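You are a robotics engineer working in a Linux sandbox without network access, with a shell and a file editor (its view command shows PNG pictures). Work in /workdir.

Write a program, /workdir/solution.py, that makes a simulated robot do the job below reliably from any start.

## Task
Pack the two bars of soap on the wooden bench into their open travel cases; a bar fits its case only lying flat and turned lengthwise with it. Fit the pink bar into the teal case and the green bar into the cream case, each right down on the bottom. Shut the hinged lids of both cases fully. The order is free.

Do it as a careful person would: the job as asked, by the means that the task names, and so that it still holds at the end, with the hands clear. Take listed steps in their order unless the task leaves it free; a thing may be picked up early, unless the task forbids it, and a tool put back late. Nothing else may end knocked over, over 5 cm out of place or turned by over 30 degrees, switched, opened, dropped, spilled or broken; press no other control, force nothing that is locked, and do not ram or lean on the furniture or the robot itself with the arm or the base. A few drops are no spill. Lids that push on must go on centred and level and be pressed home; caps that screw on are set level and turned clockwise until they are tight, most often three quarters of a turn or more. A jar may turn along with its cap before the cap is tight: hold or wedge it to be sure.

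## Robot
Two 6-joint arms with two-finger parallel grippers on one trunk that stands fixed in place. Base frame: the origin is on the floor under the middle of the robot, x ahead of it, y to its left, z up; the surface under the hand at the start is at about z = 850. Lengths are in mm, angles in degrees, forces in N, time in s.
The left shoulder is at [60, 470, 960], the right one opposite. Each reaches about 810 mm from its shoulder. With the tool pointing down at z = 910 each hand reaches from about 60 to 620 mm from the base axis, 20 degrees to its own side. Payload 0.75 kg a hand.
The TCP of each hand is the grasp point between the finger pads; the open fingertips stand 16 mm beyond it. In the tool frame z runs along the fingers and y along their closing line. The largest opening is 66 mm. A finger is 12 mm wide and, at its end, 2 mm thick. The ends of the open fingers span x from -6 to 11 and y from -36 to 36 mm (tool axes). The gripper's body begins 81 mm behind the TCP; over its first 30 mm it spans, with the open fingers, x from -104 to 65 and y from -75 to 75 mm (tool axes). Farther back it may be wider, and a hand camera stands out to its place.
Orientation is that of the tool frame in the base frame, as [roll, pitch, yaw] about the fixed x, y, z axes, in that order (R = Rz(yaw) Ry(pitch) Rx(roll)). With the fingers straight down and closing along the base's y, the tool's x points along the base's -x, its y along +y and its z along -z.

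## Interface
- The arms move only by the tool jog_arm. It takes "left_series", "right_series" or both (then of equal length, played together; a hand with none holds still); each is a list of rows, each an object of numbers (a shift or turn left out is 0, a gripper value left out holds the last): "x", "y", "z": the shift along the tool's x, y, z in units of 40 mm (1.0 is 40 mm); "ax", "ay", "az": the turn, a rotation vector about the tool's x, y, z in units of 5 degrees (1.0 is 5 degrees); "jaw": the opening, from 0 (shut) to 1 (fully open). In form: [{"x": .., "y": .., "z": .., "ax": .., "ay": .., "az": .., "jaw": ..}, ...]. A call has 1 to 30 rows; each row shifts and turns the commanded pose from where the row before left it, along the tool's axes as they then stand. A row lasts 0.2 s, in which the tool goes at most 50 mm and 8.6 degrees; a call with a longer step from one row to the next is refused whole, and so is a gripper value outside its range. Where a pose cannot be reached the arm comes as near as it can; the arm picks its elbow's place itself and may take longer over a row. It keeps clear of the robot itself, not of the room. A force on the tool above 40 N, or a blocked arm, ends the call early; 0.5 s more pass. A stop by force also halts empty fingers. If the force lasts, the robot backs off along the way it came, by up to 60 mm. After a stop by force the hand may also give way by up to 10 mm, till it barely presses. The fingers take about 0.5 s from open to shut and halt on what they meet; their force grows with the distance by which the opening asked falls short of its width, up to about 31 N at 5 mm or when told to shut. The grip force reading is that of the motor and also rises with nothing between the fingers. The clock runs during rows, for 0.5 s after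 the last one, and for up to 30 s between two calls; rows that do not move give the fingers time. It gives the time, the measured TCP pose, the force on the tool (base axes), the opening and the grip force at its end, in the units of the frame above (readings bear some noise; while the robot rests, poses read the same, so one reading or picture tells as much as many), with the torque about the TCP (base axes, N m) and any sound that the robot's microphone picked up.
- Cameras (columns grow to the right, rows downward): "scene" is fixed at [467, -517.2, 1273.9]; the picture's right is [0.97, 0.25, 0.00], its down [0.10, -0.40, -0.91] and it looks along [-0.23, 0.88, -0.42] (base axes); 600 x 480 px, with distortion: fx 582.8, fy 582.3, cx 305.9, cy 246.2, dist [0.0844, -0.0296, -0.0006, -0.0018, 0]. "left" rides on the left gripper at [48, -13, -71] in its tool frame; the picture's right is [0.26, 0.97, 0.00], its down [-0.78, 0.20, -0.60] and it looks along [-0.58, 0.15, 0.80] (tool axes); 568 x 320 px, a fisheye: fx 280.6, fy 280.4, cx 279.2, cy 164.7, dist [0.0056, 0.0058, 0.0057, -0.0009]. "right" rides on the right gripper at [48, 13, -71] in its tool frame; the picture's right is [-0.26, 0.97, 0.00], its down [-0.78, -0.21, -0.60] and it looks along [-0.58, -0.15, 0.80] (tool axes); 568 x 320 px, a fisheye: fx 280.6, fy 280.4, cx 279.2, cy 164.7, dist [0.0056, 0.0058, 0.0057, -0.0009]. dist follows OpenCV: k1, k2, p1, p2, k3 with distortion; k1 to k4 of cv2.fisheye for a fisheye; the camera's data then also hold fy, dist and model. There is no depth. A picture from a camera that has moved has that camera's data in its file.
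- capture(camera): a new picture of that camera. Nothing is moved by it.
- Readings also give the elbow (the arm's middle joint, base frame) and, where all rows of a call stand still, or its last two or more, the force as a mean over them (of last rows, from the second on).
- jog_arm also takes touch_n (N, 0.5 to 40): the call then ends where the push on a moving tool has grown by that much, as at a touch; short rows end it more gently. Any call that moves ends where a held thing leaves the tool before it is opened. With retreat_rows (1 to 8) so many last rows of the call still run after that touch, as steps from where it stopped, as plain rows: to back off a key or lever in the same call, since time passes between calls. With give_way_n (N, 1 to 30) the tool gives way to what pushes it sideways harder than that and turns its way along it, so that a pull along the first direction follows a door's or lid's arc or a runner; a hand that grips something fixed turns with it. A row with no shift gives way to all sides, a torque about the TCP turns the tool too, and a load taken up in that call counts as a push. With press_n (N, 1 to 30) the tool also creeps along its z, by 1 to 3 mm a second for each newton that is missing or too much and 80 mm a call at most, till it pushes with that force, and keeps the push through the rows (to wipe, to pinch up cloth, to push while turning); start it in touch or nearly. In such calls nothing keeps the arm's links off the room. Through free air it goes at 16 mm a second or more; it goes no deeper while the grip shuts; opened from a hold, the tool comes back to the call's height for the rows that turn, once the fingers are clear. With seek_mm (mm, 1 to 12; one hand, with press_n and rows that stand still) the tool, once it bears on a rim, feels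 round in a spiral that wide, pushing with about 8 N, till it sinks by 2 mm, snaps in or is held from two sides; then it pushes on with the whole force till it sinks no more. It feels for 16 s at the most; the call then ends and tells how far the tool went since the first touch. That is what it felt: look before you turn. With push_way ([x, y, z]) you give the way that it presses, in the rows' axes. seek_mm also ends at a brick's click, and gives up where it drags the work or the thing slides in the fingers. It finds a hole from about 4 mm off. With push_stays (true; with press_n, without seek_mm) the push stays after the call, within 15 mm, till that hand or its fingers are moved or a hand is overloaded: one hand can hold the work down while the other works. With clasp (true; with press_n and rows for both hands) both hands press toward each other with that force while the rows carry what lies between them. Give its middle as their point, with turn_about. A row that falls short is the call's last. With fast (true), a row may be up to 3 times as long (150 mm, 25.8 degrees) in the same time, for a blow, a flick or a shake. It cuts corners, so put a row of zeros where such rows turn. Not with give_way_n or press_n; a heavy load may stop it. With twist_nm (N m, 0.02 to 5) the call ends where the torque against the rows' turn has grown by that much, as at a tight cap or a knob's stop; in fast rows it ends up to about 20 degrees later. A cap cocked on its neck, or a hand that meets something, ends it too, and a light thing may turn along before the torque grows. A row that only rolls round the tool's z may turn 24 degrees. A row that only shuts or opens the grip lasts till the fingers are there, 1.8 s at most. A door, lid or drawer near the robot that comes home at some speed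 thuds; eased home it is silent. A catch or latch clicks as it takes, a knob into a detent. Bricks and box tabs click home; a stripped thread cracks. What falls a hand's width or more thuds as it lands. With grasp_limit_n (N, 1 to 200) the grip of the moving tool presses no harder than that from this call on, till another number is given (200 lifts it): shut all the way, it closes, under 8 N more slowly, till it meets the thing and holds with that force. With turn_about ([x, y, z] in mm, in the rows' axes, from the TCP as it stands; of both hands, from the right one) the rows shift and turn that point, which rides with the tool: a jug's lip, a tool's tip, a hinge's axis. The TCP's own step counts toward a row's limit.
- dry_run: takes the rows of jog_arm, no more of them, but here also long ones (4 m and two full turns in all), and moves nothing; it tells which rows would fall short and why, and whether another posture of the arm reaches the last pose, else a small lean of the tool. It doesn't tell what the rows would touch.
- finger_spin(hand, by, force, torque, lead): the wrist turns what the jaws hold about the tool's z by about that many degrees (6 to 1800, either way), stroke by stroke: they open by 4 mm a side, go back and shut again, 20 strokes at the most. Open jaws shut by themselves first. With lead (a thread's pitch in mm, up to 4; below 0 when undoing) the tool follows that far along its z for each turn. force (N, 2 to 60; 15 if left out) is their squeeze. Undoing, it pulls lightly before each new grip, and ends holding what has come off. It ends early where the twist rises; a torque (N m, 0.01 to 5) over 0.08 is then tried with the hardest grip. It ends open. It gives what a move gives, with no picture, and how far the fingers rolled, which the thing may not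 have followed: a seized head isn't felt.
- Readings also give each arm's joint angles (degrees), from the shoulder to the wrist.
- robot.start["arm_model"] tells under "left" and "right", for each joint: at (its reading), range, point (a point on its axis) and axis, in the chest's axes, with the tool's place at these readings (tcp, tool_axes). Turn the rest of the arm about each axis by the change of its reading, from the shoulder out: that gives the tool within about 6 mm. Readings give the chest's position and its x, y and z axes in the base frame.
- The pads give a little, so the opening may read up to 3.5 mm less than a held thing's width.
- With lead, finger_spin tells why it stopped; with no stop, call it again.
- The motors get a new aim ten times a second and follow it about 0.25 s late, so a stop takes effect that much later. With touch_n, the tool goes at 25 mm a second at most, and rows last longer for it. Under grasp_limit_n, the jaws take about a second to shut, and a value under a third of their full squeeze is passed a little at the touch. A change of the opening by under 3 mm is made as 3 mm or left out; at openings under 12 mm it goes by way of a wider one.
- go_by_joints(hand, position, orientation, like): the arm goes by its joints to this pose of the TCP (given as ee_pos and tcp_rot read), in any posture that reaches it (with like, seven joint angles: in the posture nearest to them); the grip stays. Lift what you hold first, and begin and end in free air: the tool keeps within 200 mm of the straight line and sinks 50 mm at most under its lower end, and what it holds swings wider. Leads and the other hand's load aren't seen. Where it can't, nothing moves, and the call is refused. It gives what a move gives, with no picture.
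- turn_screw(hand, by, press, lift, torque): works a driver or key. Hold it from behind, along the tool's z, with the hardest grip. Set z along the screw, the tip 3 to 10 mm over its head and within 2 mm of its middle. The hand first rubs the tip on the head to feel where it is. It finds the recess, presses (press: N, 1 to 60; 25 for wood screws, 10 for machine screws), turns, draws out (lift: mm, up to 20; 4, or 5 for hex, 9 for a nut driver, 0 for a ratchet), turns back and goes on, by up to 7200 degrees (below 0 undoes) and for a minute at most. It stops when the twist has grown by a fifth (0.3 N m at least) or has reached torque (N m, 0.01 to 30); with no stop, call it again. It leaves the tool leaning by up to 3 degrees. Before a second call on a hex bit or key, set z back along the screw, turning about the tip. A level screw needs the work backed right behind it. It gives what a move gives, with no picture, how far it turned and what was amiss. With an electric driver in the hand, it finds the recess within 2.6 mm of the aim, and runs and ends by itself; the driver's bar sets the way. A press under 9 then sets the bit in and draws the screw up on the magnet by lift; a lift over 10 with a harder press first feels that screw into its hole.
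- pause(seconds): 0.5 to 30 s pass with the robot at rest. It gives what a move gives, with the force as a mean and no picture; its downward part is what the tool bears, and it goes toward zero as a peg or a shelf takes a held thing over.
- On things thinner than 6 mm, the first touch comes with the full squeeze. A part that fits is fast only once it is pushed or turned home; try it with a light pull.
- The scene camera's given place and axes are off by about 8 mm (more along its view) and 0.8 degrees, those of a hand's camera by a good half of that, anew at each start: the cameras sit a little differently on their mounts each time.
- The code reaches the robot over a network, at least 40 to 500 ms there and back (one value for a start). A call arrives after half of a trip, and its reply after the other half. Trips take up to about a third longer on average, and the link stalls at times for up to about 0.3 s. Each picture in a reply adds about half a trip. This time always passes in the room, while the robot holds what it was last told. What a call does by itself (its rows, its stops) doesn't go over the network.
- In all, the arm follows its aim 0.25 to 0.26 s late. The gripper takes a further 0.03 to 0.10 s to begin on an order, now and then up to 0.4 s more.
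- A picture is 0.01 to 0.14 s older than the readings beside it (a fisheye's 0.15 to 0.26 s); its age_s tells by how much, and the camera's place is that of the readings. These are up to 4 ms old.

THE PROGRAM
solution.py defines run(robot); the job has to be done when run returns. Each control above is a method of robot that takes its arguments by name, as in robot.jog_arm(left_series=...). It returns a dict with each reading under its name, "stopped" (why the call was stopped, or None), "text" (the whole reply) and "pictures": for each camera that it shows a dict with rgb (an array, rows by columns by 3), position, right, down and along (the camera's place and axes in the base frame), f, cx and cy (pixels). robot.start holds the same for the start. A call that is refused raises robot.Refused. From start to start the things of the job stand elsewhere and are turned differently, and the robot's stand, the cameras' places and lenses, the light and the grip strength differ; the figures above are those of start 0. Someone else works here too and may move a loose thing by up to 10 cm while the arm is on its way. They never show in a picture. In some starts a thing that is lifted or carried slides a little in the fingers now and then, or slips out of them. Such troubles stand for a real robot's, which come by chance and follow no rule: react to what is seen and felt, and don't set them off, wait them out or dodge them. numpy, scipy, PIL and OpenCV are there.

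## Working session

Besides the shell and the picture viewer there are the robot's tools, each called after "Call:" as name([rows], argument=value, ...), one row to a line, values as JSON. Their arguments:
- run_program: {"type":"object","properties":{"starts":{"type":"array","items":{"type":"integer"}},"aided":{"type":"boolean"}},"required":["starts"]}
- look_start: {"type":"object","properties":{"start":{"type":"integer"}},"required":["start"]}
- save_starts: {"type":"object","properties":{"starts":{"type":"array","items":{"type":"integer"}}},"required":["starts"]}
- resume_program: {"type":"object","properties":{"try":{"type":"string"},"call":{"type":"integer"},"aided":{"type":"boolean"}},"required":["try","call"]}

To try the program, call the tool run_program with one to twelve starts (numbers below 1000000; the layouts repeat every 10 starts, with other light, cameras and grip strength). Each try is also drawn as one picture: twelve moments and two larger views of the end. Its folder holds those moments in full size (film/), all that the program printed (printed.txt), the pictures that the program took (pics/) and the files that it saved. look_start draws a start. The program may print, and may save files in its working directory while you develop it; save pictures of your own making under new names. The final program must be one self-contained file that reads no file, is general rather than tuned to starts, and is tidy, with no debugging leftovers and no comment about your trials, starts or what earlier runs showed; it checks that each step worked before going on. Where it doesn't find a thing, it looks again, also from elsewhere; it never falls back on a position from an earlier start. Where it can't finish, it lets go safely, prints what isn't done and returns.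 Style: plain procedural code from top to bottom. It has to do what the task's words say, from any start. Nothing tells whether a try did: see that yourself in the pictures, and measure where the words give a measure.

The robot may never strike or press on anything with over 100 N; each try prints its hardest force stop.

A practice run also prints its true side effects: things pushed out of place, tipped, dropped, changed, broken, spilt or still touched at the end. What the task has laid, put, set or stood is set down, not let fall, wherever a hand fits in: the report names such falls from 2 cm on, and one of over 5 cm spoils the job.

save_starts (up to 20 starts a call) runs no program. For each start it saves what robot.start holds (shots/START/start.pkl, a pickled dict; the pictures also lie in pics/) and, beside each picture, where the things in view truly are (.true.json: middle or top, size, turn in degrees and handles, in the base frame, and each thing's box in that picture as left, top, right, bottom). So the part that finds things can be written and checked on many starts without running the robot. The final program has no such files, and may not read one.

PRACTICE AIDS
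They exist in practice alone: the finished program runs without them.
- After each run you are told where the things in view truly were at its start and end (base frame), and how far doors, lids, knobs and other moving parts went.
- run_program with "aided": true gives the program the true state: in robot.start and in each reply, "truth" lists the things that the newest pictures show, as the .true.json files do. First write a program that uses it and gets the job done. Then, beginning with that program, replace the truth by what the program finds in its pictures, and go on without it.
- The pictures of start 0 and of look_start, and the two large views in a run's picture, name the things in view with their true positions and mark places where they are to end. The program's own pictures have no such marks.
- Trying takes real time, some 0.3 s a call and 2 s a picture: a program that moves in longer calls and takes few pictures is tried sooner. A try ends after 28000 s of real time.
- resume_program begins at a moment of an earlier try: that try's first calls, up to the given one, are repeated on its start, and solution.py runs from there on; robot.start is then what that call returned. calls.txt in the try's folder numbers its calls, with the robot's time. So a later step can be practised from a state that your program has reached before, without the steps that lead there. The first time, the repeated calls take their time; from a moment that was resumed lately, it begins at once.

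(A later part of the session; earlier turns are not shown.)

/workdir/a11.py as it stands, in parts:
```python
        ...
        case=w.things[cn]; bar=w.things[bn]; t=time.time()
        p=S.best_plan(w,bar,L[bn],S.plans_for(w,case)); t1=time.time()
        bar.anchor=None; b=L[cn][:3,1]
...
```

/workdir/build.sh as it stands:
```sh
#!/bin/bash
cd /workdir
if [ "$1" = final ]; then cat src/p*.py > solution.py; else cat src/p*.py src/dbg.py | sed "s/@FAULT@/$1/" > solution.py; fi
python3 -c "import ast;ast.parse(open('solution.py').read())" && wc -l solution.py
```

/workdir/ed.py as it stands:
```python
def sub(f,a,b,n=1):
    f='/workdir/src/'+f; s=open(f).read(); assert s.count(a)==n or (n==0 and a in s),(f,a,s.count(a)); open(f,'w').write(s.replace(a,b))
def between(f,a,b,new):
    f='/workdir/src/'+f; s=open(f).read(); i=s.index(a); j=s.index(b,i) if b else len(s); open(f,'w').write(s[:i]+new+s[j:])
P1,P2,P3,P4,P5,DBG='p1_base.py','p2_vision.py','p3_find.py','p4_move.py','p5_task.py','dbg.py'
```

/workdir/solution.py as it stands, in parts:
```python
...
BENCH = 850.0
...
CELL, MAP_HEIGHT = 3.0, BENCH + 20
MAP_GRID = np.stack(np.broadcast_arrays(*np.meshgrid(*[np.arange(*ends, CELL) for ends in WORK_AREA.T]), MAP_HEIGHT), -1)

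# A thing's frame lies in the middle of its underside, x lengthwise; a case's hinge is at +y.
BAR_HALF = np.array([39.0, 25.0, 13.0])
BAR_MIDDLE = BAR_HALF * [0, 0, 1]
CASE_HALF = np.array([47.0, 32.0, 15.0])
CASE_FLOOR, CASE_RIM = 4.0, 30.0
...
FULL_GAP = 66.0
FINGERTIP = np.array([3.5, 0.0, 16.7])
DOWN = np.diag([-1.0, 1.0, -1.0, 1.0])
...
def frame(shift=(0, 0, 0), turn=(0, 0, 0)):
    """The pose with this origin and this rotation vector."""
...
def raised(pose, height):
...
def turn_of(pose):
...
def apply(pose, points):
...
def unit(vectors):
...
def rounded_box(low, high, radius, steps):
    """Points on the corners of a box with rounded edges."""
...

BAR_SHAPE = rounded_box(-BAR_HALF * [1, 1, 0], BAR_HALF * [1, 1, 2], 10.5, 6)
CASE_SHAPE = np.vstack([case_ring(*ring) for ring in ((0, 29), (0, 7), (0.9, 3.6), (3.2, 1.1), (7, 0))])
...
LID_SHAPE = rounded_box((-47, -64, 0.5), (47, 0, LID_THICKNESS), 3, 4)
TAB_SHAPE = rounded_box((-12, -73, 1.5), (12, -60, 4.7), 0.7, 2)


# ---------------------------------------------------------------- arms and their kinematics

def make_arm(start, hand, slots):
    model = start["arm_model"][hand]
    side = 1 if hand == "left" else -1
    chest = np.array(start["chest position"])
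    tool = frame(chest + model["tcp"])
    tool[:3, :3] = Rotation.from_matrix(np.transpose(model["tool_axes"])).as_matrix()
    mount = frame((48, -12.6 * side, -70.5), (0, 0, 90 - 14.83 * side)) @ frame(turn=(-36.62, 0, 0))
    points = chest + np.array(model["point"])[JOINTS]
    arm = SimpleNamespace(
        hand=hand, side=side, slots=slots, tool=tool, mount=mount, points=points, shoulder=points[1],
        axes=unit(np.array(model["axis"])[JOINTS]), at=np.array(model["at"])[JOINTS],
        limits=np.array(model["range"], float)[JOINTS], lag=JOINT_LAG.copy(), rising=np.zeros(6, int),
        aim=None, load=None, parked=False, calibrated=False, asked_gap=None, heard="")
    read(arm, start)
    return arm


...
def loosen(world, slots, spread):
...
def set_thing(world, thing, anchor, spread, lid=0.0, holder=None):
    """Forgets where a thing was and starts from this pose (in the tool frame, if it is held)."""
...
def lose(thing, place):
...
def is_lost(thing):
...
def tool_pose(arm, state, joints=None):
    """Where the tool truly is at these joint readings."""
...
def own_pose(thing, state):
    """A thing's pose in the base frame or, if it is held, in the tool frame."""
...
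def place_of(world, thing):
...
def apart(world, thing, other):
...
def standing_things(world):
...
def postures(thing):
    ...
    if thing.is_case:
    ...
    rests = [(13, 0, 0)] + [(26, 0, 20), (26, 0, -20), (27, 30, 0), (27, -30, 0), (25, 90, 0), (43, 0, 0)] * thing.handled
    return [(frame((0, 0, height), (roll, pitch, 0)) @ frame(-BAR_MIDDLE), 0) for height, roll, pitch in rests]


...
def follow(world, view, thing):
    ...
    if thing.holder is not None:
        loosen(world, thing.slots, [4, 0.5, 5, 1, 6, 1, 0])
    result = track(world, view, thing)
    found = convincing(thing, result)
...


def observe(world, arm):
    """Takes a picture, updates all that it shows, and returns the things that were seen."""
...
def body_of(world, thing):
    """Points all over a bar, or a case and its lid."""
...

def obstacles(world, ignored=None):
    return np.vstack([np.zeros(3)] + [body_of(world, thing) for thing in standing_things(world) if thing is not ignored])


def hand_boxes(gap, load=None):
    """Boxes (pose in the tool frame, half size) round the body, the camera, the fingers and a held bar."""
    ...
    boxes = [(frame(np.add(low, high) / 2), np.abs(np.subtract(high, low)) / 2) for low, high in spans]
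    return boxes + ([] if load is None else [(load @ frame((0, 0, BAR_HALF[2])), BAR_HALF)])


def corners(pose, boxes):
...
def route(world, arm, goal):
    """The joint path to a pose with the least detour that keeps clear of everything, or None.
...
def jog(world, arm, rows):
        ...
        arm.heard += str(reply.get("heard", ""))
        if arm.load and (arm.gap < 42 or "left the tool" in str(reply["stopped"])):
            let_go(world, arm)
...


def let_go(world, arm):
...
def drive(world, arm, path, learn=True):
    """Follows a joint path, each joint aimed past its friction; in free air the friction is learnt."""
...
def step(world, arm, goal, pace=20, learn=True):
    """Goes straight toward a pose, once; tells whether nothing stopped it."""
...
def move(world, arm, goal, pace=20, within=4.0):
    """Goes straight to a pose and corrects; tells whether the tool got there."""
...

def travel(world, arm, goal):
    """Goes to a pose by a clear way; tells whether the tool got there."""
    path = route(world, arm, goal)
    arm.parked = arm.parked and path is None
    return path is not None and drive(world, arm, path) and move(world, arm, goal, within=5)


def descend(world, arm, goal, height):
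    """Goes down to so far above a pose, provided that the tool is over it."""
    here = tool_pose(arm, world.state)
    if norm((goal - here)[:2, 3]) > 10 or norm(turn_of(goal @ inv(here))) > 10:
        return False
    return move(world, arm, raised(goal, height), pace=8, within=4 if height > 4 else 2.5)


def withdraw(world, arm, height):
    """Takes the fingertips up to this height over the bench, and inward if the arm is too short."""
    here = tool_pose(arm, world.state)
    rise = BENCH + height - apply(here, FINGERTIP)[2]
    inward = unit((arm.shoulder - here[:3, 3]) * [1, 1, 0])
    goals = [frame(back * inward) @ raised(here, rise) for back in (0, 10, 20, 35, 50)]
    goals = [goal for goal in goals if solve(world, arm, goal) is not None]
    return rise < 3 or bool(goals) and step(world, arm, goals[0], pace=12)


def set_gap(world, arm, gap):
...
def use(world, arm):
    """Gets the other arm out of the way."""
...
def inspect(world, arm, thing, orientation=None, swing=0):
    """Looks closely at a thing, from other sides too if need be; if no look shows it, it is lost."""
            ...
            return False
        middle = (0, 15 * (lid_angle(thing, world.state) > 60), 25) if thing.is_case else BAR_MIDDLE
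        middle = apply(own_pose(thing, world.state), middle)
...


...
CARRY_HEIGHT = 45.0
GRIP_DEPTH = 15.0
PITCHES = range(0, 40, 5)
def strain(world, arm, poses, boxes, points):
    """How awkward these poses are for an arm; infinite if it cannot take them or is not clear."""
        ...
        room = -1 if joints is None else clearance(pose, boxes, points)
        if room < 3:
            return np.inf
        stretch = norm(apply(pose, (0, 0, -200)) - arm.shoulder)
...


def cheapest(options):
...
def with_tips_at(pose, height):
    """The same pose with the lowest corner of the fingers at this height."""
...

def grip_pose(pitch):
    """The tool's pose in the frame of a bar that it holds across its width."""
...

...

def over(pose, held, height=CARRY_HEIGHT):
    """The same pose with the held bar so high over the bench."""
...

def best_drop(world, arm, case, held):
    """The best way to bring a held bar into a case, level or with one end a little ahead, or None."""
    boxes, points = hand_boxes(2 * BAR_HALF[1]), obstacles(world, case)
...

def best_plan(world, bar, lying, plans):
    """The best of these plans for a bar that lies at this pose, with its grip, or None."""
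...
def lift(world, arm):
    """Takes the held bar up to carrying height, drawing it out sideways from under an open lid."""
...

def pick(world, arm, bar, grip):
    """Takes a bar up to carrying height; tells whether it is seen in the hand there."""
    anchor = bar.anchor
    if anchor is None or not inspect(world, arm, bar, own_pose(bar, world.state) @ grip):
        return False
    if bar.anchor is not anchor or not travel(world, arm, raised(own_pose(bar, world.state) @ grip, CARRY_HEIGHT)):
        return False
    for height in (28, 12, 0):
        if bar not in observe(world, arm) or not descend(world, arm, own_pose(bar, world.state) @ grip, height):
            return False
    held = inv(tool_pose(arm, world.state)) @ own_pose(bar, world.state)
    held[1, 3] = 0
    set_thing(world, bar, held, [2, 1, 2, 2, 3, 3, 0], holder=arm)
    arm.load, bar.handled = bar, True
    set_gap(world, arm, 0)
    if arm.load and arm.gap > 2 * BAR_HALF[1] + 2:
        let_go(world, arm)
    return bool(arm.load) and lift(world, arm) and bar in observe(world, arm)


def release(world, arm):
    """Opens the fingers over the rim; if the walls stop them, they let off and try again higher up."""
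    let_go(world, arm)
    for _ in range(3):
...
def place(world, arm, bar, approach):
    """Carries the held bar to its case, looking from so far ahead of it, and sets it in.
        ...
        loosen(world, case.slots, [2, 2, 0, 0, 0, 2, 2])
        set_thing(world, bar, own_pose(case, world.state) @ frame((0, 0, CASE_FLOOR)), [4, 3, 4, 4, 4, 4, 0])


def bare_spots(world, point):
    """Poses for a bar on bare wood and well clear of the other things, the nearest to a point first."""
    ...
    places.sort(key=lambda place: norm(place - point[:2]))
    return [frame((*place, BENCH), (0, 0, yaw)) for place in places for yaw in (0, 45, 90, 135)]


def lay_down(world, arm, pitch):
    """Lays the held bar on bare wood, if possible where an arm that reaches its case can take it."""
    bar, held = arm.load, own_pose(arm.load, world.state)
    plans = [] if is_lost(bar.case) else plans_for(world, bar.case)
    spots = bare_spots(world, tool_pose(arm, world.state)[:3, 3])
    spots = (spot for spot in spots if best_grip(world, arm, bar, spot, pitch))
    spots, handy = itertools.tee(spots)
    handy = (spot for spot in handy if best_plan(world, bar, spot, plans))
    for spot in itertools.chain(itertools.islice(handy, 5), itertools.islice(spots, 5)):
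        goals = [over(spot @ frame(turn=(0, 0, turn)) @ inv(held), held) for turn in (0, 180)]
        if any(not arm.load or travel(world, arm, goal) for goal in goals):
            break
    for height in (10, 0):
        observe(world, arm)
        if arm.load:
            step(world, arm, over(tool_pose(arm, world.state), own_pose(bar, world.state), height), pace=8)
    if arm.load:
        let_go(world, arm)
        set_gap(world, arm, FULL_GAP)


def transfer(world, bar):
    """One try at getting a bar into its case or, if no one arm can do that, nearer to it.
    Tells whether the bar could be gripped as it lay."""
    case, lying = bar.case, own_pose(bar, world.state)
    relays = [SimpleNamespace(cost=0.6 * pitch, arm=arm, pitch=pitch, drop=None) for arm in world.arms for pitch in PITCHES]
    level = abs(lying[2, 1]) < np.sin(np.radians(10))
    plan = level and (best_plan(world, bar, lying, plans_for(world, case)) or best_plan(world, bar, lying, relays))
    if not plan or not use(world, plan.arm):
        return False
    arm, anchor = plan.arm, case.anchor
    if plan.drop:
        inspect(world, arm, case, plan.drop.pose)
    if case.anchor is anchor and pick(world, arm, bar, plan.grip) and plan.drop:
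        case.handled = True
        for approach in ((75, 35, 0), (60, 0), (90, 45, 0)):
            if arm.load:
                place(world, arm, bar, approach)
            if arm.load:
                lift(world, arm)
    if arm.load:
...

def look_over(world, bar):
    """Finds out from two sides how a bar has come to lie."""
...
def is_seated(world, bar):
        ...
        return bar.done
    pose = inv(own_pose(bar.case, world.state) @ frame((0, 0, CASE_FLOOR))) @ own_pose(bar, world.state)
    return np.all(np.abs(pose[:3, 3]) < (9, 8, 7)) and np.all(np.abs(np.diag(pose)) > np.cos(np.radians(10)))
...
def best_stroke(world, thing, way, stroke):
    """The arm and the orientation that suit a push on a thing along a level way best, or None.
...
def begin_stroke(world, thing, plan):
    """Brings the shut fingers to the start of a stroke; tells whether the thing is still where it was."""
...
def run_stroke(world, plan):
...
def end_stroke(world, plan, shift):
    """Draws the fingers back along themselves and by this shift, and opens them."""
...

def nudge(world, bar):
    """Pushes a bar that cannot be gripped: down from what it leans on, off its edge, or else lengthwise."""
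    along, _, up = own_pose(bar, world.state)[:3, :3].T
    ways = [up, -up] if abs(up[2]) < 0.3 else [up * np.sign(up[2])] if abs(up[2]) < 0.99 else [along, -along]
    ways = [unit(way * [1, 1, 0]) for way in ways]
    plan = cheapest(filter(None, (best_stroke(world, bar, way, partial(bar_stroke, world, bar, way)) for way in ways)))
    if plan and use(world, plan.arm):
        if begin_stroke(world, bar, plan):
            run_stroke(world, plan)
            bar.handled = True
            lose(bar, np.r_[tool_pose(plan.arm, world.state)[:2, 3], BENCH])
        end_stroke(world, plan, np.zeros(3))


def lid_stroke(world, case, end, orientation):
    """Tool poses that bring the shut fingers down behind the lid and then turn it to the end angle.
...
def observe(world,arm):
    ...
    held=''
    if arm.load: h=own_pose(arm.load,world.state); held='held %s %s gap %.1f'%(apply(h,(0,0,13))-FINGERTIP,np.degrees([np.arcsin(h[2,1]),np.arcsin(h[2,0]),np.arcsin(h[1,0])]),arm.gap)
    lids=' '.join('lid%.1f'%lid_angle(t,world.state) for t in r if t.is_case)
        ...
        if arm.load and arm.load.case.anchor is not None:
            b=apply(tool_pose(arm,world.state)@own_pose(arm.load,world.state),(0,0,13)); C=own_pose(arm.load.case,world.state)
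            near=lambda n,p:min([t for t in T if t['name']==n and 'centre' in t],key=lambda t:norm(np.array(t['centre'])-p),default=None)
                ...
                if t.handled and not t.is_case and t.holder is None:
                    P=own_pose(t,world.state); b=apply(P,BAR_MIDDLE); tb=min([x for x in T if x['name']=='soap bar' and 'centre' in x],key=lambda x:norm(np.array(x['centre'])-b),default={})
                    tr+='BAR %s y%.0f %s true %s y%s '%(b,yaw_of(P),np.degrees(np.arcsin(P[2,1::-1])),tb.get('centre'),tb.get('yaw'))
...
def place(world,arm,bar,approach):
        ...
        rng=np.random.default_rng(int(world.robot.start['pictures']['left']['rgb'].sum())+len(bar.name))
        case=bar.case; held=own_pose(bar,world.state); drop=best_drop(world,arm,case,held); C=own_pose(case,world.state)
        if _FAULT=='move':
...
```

```bash
cd /workdir && grep -B4 -A3 "STOPPED #5[68]\|STOPPED #254" runs/015_start33/trace.txt | sed -E 's/ +/ /g' | cut -c1-200; python3 - <<'E'
import pickle,glob,numpy as np
F=[]
for f in glob.glob('/workdir/runs/01[345]*/log.pkl'):
    for n,k,r in pickle.load(open(f,'rb')):
        if n=='jog_arm' and 'clock' in r:
            h='left' if 'left_series' in k else 'right'; F.append(np.linalg.norm(r[h+'_force']))
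print(len(F),np.percentile(F,[50,90,99,99.9]))
E
for r in 30 32 33 34 35; do echo == $r; grep -A14 FAULT runs/015_start$r/trace.txt | grep -oE "FOUND (teal |cream) \[[^]]*\]y-?[0-9]+|FAULT.*" | cut -c1-70; done
```

```text
 obs18 #55 pink 0.74/0.76/0.3 | cream 0.15/0.92/1.6 held [-0.2 0.1 -0.4] [ 0.1 -15.4 -0. ] gap 49.4 lid125.1 lid125.4 
 = pick True
 place left pink bar [75,35,0]
 travel [398.1 80.9 924.6]y130 -> False miss [111. -34. -4.4] F [0] #55
 STOPPED #56 stopped in row 3 (left hand): the force on the tool passed its limit at 40 N (the readings are from after the stop); the commanded pose is now the measured one
 travel [428.6 106.9 924.6]y130 -> False miss [ 79.1 -51.7 1.3] F [-25.8 24.4 -7.1] #56
 anchor_aim left -> None gap 49.4
 STOPPED #58 stopped in row 3 (left hand): the force on the tool passed its limit at 40 N (the readings are from after the stop); the commanded pose is now the measured one
 travel [455.2 129.6 924.6]y130 -> False miss [ 48.7 -69.6 5.6] F [-25.5 23. -6.8] #58
 = place None
 lift left
--
 = locate True
 travel [440.7 0.1 972.4]y103 -> False miss [-31.5 -17.1 -7.5] F [0] #253
 travel [435.2 10.3 994.5]y103 -> False miss [-26. -27.3 -29.7] F [0] #253
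 travel [ 429.8 20.6 1016.7]y103 -> False miss [-20.5 -37.6 -51.8] F [0] #253
 STOPPED #254 stopped in row 4 (left hand): the force on the tool passed its limit at 40 N (the readings are from after the stop); the commanded pose is now the measured one
 travel [430.5 12.9 964.3]y103 -> False miss [-20. -23.7 4.8] F [-18.3 26.5 -9.3] #254
 anchor_aim left -> None gap 65.7
 travel [422.8 26. 984.1]y103 -> True miss [0. 0.3 1. ] F [ 1.8 -1.7 -5.9] #256
2900 [13.24744581 27.27749983 35.1991898  38.1864575 ]
== 30
FAULT drop [ -0.5 -26.6   0. ] (0, 0, -14.739967067303457)
FAULT drop [ -4.9 -22.3   0. ] (0, 0, 33.685863326835)
== 32
FAULT drop [ -6.6 -36.2   0. ] (0, 0, -5.753973978128507)
FAULT drop [ -0.6 -35.5   0. ] (0, 0, 12.620097016987476)
== 33
FAULT drop [ 46.7 -14.1   0. ] (0, 0, 2.197445442955485)
FAULT drop [ -7.3 -33.8   0. ] (0, 0, 4.734080469782437)
== 34
FAULT drop [ 48.5 -11.9   0. ] (0, 0, -18.44006586163038)
FAULT drop [ -7.4 -31.9   0. ] (0, 0, 0.7904321861827768)
== 35
FAULT drop [ -4.2 -39.2   0. ] (0, 0, 1.1037042367917884)
```

```bash
cd /workdir && cat > e2.py <<'E'
from ed import *
sub(P1,'''# A thing's frame lies in the middle of its underside, x lengthwise; a case's hinge is at +y.
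BAR_HALF = np.array([39.0, 25.0, 13.0])
BAR_MIDDLE = BAR_HALF * [0, 0, 1]
''','''# A bar's frame lies in its middle, a case's in the middle of its underside; x runs lengthwise, the hinge is at +y.
BAR_HALF = np.array([39.0, 25.0, 13.0])
''')
sub(P1,"rounded_box(-BAR_HALF * [1, 1, 0], BAR_HALF * [1, 1, 2], 10.5, 6)","rounded_box(-BAR_HALF, BAR_HALF, 10.5, 6)")
sub(P1,'''TAB_SHAPE = rounded_box((-12, -73, 1.5), (12, -60, 4.7), 0.7, 2)
''','''TAB_SHAPE = rounded_box((-12, -73, 1.5), (12, -60, 4.7), 0.7, 2)
SEAT = frame((0, 0, CASE_FLOOR + BAR_HALF[2]))
# Frames on a bar's broad top and on its two long sides, with z pointing out.
FACES = [frame(turn=(roll, 0, 0)) @ frame((0, 0, BAR_HALF[1 if roll else 2])) for roll in (0, 90, -90)]
''')
sub(P1,"aim=None, load=None, parked","aim=None, load=None, load_width=0.0, parked")
sub(P3,"(roll, pitch, 0)) @ frame(-BAR_MIDDLE), 0)","(roll, pitch, 0)), 0)")
sub(P3,'''        loosen(world, thing.slots, [4, 0.5, 5, 1, 6, 1, 0])
''','''        # A held bar may slide and turn between the pads.
        axes = np.abs(own_pose(thing, world.state)[:3, :3].T)
        loosen(world, thing.slots[:6], np.r_[axes @ [4, 0.5, 5], axes @ [1, 6, 1]])
''')
sub(P4,'''def obstacles(world, ignored=None):
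    return np.vstack([np.zeros(3)] + [body_of(world, thing) for thing in standing_things(world) if thing is not ignored])''',
'''def obstacles(world, *ignored):
    things = [thing for thing in standing_things(world) if not any(thing is other for other in ignored)]
    return np.vstack([np.zeros(3)] + [body_of(world, thing) for thing in things])''')
sub(P4,"[(load @ frame((0, 0, BAR_HALF[2])), BAR_HALF)]","[(load, BAR_HALF)]")
sub(P4,"arm.gap < 42 or","arm.gap < arm.load_width - 8 or")
sub(P4,"if thing.is_case else BAR_MIDDLE","if thing.is_case else (0, 0, 0)")
between(P4,'def travel(','def withdraw(','''def travel(world, arm, goal):
    """Goes to a pose by a clear way; tells whether the tool got there.
    At full stretch the joints' friction alone can stop a move, so it is taken up again."""
    load = arm.load
    for _ in range(3):
        path = route(world, arm, goal) if arm.load is load else None
        if path is None:
            return False
        arm.parked = False
        if drive(world, arm, path):
            return move(world, arm, goal, within=5)
    return False


def descend(world, arm, goal, height, up=(0, 0, 1)):
    """Goes down to so far above a pose, provided that the tool is over it."""
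    here = tool_pose(arm, world.state)
    if norm(np.cross((goal - here)[:3, 3], up)) > 10 or norm(turn_of(goal @ inv(here))) > 10:
        return False
    return move(world, arm, frame(height * np.array(up)) @ goal, pace=8, within=4 if height > 4 else 2.5)


''')
sub(P5,"        if room < 3:\n","        if room < 3 or corners(pose, boxes)[:, 2].min() < BENCH + 3:\n")
between(P5,'def grip_pose(','def over(','''def top_face(pose):
    return max(FACES, key=lambda face: (pose @ face)[2, 2])


def grip_pose(pitch, depth=GRIP_DEPTH):
    """The tool's pose in the frame of a bar's top face, with the fingers on either side of it."""
    return with_tips_at(DOWN @ frame(turn=(0, -pitch, 0)) @ frame(-FINGERTIP), -depth)


def best_grip(world, arm, bar, lying, pitch):
    """The best way to hold a bar that lies at this pose, or None.
    Where its middle is hemmed in, it is taken nearer to an end, and then less deep."""
    boxes, points, face = hand_boxes(FULL_GAP), obstacles(world, bar), top_face(lying)
    for depth, far in itertools.product((GRIP_DEPTH, 9), (0, 15, 27)):
        grips = [frame((shift, 0, 0), (0, 0, turn)) @ grip_pose(pitch, depth) for shift in {far, -far} for turn in (0, 180)]
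        ways = [[lying @ face @ raised(grip, height) for height in (0, 20, CARRY_HEIGHT)] for grip in grips]
        costs = [strain(world, arm, poses, boxes, points) for poses in ways]
        if np.isfinite(min(costs)):
            return SimpleNamespace(cost=min(costs) + 2 * far + 10 * (GRIP_DEPTH - depth), grip=face @ grips[np.argmin(costs)])
    return None


def drop_pose(world, case, held, way):
    """The tool's pose with the held bar in the mouth of a case. The fingers stay just over the rim:
    between the bar and the walls they would wedge and lift the case."""
    return with_tips_at(own_pose(case, world.state) @ way @ inv(held), BENCH + CASE_RIM + 2)


''')
between(P5,'def best_drop(','def best_plan(','''def best_drop(world, arm, bar, held):
    """The best way to bring a bar that is held so into its case, level or with one end a little ahead, or None."""
    boxes, points = hand_boxes(2 * BAR_HALF[1]), obstacles(world, bar, bar.case)
    options = []
    for turn, slope in itertools.product((0, 180), (0, 5, -5, 10, -10)):
        way = frame(turn=(0, 0, turn)) @ frame(turn=(0, slope, 0))
        pose = drop_pose(world, bar.case, held, way)
        cost = strain(world, arm, [pose, over(pose, held)], boxes, points) + 4 * abs(slope)
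        options.append(SimpleNamespace(cost=cost, way=way, pose=pose))
    return cheapest(options)


def plans_for(world, bar):
    """The arms and pitches of the grip with which a bar can be put into its case."""
    drops = [(arm, pitch, best_drop(world, arm, bar, inv(FACES[0] @ grip_pose(pitch)))) for arm in world.arms for pitch in PITCHES]
    return [SimpleNamespace(cost=drop.cost + 0.6 * pitch, arm=arm, pitch=pitch, drop=drop) for arm, pitch, drop in drops if drop]


''')
between(P5,'def pick(','def release(','''def pick(world, arm, bar, grip):
    """Takes a bar up to carrying height; tells whether it is seen in the hand there."""
    anchor = bar.anchor
    if anchor is None or not inspect(world, arm, bar, own_pose(bar, world.state) @ grip) or bar.anchor is not anchor:
        return False
    lying = own_pose(bar, world.state)
    up = (lying @ top_face(lying))[:3, 2]
    if not travel(world, arm, frame(CARRY_HEIGHT * up) @ lying @ grip):
        return False
    for height in (28, 12, 0):
        if bar not in observe(world, arm) or not descend(world, arm, own_pose(bar, world.state) @ grip, height, up):
            return False
    held = inv(tool_pose(arm, world.state)) @ own_pose(bar, world.state)
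    held[1, 3] = 0
    set_thing(world, bar, held, [2, 2, 2, 2, 3, 3, 0], holder=arm)
    arm.load, arm.load_width, bar.handled = bar, 2 * np.abs(grip[:3, 1]) @ BAR_HALF, True
    set_gap(world, arm, 0)
    if arm.load and arm.gap > arm.load_width + 2:
        let_go(world, arm)
    return bool(arm.load) and lift(world, arm) and bar in observe(world, arm)


''')
sub(P5,"best_drop(world, arm, case, held)\n        if not drop","best_drop(world, arm, bar, held)\n        if not drop")
sub(P5,"own_pose(case, world.state) @ frame((0, 0, CASE_FLOOR)), [4","own_pose(case, world.state) @ SEAT, [4")
sub(P5,"frame((*place, BENCH), (0, 0, yaw))","frame((*place, BENCH + BAR_HALF[2]), (0, 0, yaw))")
between(P5,'def lay_down(','def look_over(','''def lay_down(world, arm, pitch):
    """Lays the held bar on bare wood, if possible where an arm that reaches its case can take it.
    A bar that is held on edge is leaned over so far that it comes to lie flat."""
    bar, held = arm.load, own_pose(arm.load, world.state)
    lean = frame(turn=(-45 * round(held[2, 1]), 0, 0))
    plans = [] if is_lost(bar.case) else plans_for(world, bar)
    spots = bare_spots(world, tool_pose(arm, world.state)[:3, 3])
    goals = ((spot, over(spot @ lean @ inv(held), held)) for spot in spots)
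    goals = ((spot, goal) for spot, goal in goals
             if np.isfinite(strain(world, arm, [goal, over(goal, held, 0)], hand_boxes(FULL_GAP), obstacles(world))))
    goals, handy = itertools.tee(goals)
    handy = ((spot, goal) for spot, goal in handy if best_plan(world, bar, spot, plans))
    for _, goal in itertools.chain(itertools.islice(handy, 8), itertools.islice(goals, 8)):
        if not arm.load or travel(world, arm, goal):
            break
    for height in (10, 0):
        observe(world, arm)
        if arm.load:
            step(world, arm, over(tool_pose(arm, world.state), own_pose(bar, world.state), height), pace=8)
    if arm.load:
        let_go(world, arm)
        set_gap(world, arm, FULL_GAP)
        step(world, arm, tool_pose(arm, world.state) @ frame((0, 0, -25)), pace=8)


def transfer(world, bar):
    """One try at getting a bar into its case or, if that takes two grips, flat on the bench near it.
    Tells whether the bar could be gripped as it lay."""
    case, lying = bar.case, own_pose(bar, world.state)
    plans = plans_for(world, bar) if top_face(lying) is FACES[0] else []
    relays = [SimpleNamespace(cost=0.6 * pitch, arm=arm, pitch=pitch, drop=None) for arm in world.arms for pitch in PITCHES]
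    plan = best_plan(world, bar, lying, plans) or best_plan(world, bar, lying, relays)
    if not plan or not use(world, plan.arm):
        return False
    arm, anchor = plan.arm, case.anchor
    if plan.drop:
        inspect(world, arm, case, plan.drop.pose)
    if case.anchor is anchor and pick(world, arm, bar, plan.grip) and plan.drop:
        case.handled = True
        for approach in ((75, 35, 0), (60, 0), (90, 45, 0)):
            if arm.load:
                place(world, arm, bar, approach)
            if arm.load:
                lift(world, arm)
    if arm.load:
        lay_down(world, arm)
    withdraw(world, arm, 55)
    set_gap(world, arm, FULL_GAP)
    withdraw(world, arm, 105)
    return True


''')
sub(P5,"def lay_down(world, arm, pitch):","def lay_down(world, arm):")
sub(P5,"for yaw in (0, 45, 90, 135)]","for yaw in range(0, 360, 45)]")
sub(P5,"inv(own_pose(bar.case, world.state) @ frame((0, 0, CASE_FLOOR)))","inv(own_pose(bar.case, world.state) @ SEAT)")
between(P5,'def nudge(','def lid_stroke(','''def nudge(world, bar):
    """Pushes a bar that lies too close to a case to be gripped along its length, toward bare wood."""
    middle, along = place_of(world, bar), unit(own_pose(bar, world.state)[:3, 0] * [1, 1, 0])
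    ways = [way for way in (along, -along) if bareness(world, middle + 62 * way, 40) > 0.6]
    plan = cheapest(filter(None, (best_stroke(world, bar, way, partial(bar_stroke, world, bar, way)) for way in ways)))
    if plan and apart(world, bar, bar.case) > 40 and use(world, plan.arm):
        if begin_stroke(world, bar, plan):
            run_stroke(world, plan)
            bar.handled = True
            lose(bar, np.r_[tool_pose(plan.arm, world.state)[:2, 3], BENCH])
        end_stroke(world, plan, np.zeros(3))


''')
between(P5,'def bare_spots(','def lay_down(','''def bareness(world, point, size):
    """The share of bare wood in a square of this size round a point."""
    return np.sum(world.bare[np.abs(MAP_GRID - point)[..., :2].max(-1) < size / 2]) * (CELL / size) ** 2


def bare_spots(world, point):
    """Poses for a bar on bare wood and well clear of the other things, the nearest to a point first."""
    things = obstacles(world)
    places = sorted(MAP_GRID[::10, ::10].reshape(-1, 3), key=lambda place: norm(place - point))
    places = [place[:2] for place in places if bareness(world, place, 120) > 0.9 and norm((things - place)[:, :2], axis=1).min() > 65]
    return [frame((*place, BENCH + BAR_HALF[2]), (0, 0, yaw)) for place in places for yaw in range(0, 360, 45)]


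''')
sub(DBG,"apply(h,(0,0,13))-FINGERTIP","h[:3,3]-FINGERTIP")
sub(DBG,"b=apply(tool_pose(arm,world.state)@own_pose(arm.load,world.state),(0,0,13))","b=apply(tool_pose(arm,world.state)@own_pose(arm.load,world.state),(0,0,0))")
sub(DBG,"b=apply(P,BAR_MIDDLE)","b=P[:3,3]")
sub(DBG,"best_drop(world,arm,case,held)","best_drop(world,arm,bar,held)")
E
python3 e2.py && sed -i 's/S.frame((\*t\[.centre.\]\[:2\],850),(0,0,t\[.yaw.\]))/S.frame((*t["centre"][:2],863 if "bar" in n else 850),(0,0,t["yaw"]))/' dev.py && grep -n "863" dev.py && sed -i 's/S.plans_for(w,case)/S.plans_for(w,bar)/' a11.py && ./build.sh drop && grep -n BAR_MIDDLE solution.py; python3 a11.py | head -20
```

```text
18:    return {n:S.frame((*t["centre"][:2],863 if "bar" in n else 850),(0,0,t["yaw"])) for n,t in true_things(th).items()}
1467 solution.py
0 teal case ('left', 0, 1, 0) 0.4s | left c2 tilt 0 lean 0 | left c0 tilt 0 lean 0 0.7s
0 cream case ('right', 20, 13, 0) 0.5s | left c0 tilt 0 lean 0 | left c3 tilt 10 lean -10 0.9s
1 teal case ('left', 0, 0, 0) 0.4s | left c0 tilt 0 lean 0 | left c0 tilt 0 lean 0 0.7s
1 cream case ('right', 30, 26, 0) 0.2s | left c6 tilt 20 lean -18 | left c9 tilt 30 lean -27 0.8s
2 teal case ('left', 0, 0, 0) 0.5s | left c0 tilt 0 lean 0 | left c0 tilt 0 lean 0 1.1s
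2 cream case ('right', 0, 9, 0) 0.4s | left c9 tilt 30 lean -24 | right c7 tilt 10 lean 8 1.1s
3 teal case ('left', 0, 5, 0) 0.3s | left c6 tilt 10 lean 2 | left c4 tilt 10 lean 2 0.7s
3 cream case ('right', 10, 6, 0) 0.3s | left c3 tilt 10 lean -10 | right c7 tilt 20 lean 2 1.0s
4 teal case ('left', 0, 0, 0) 0.5s | left c0 tilt 0 lean 0 | left c0 tilt 0 lean 0 0.9s
4 cream case ('right', 10, 9, 0) 0.5s | right c3 tilt 10 lean -8 | right c5 tilt 10 lean -8 1.1s
5 teal case ('left', 0, 8, 0) 0.3s | left c2 tilt 0 lean 0 | left c2 tilt 0 lean 0 0.6s
5 cream case ('left', 30, 37, 0) 0.4s | right c15 tilt 40 lean -1 | right c12 tilt 40 lean -1 0.6s
6 teal case ('left', 15, 9, 0) 0.3s | left c3 tilt 10 lean -7 | left c6 tilt 20 lean -14 1.1s
6 cream case ('right', 0, 0, 0) 0.4s | right c16 tilt 20 lean 16 | right c7 tilt 10 lean 8 0.6s
7 teal case ('left', 0, 2, 0) 0.6s | right c8 tilt 20 lean -10 | left c4 tilt 0 lean 0 1.0s
7 cream case ('right', 0, 0, 0) 0.4s | right c0 tilt 0 lean 0 | right c0 tilt 0 lean 0 1.2s
8 teal case ('left', 25, 31, 0) 0.6s | left c0 tilt 0 lean 0 | left c0 tilt 0 lean 0 1.1s
8 cream case ('right', 0, 14, 0) 0.5s | right c0 tilt 0 lean 0 | right c3 tilt 10 lean -10 1.0s
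9 teal case ('left', 5, 3, 0) 0.5s | left c0 tilt 0 lean 0 | left c3 tilt 10 lean -8 1.0s
9 cream case ('right', 0, 0, 0) 0.5s | right c0 tilt 0 lean 0 | right c0 tilt 0 lean 0 1.1s
```

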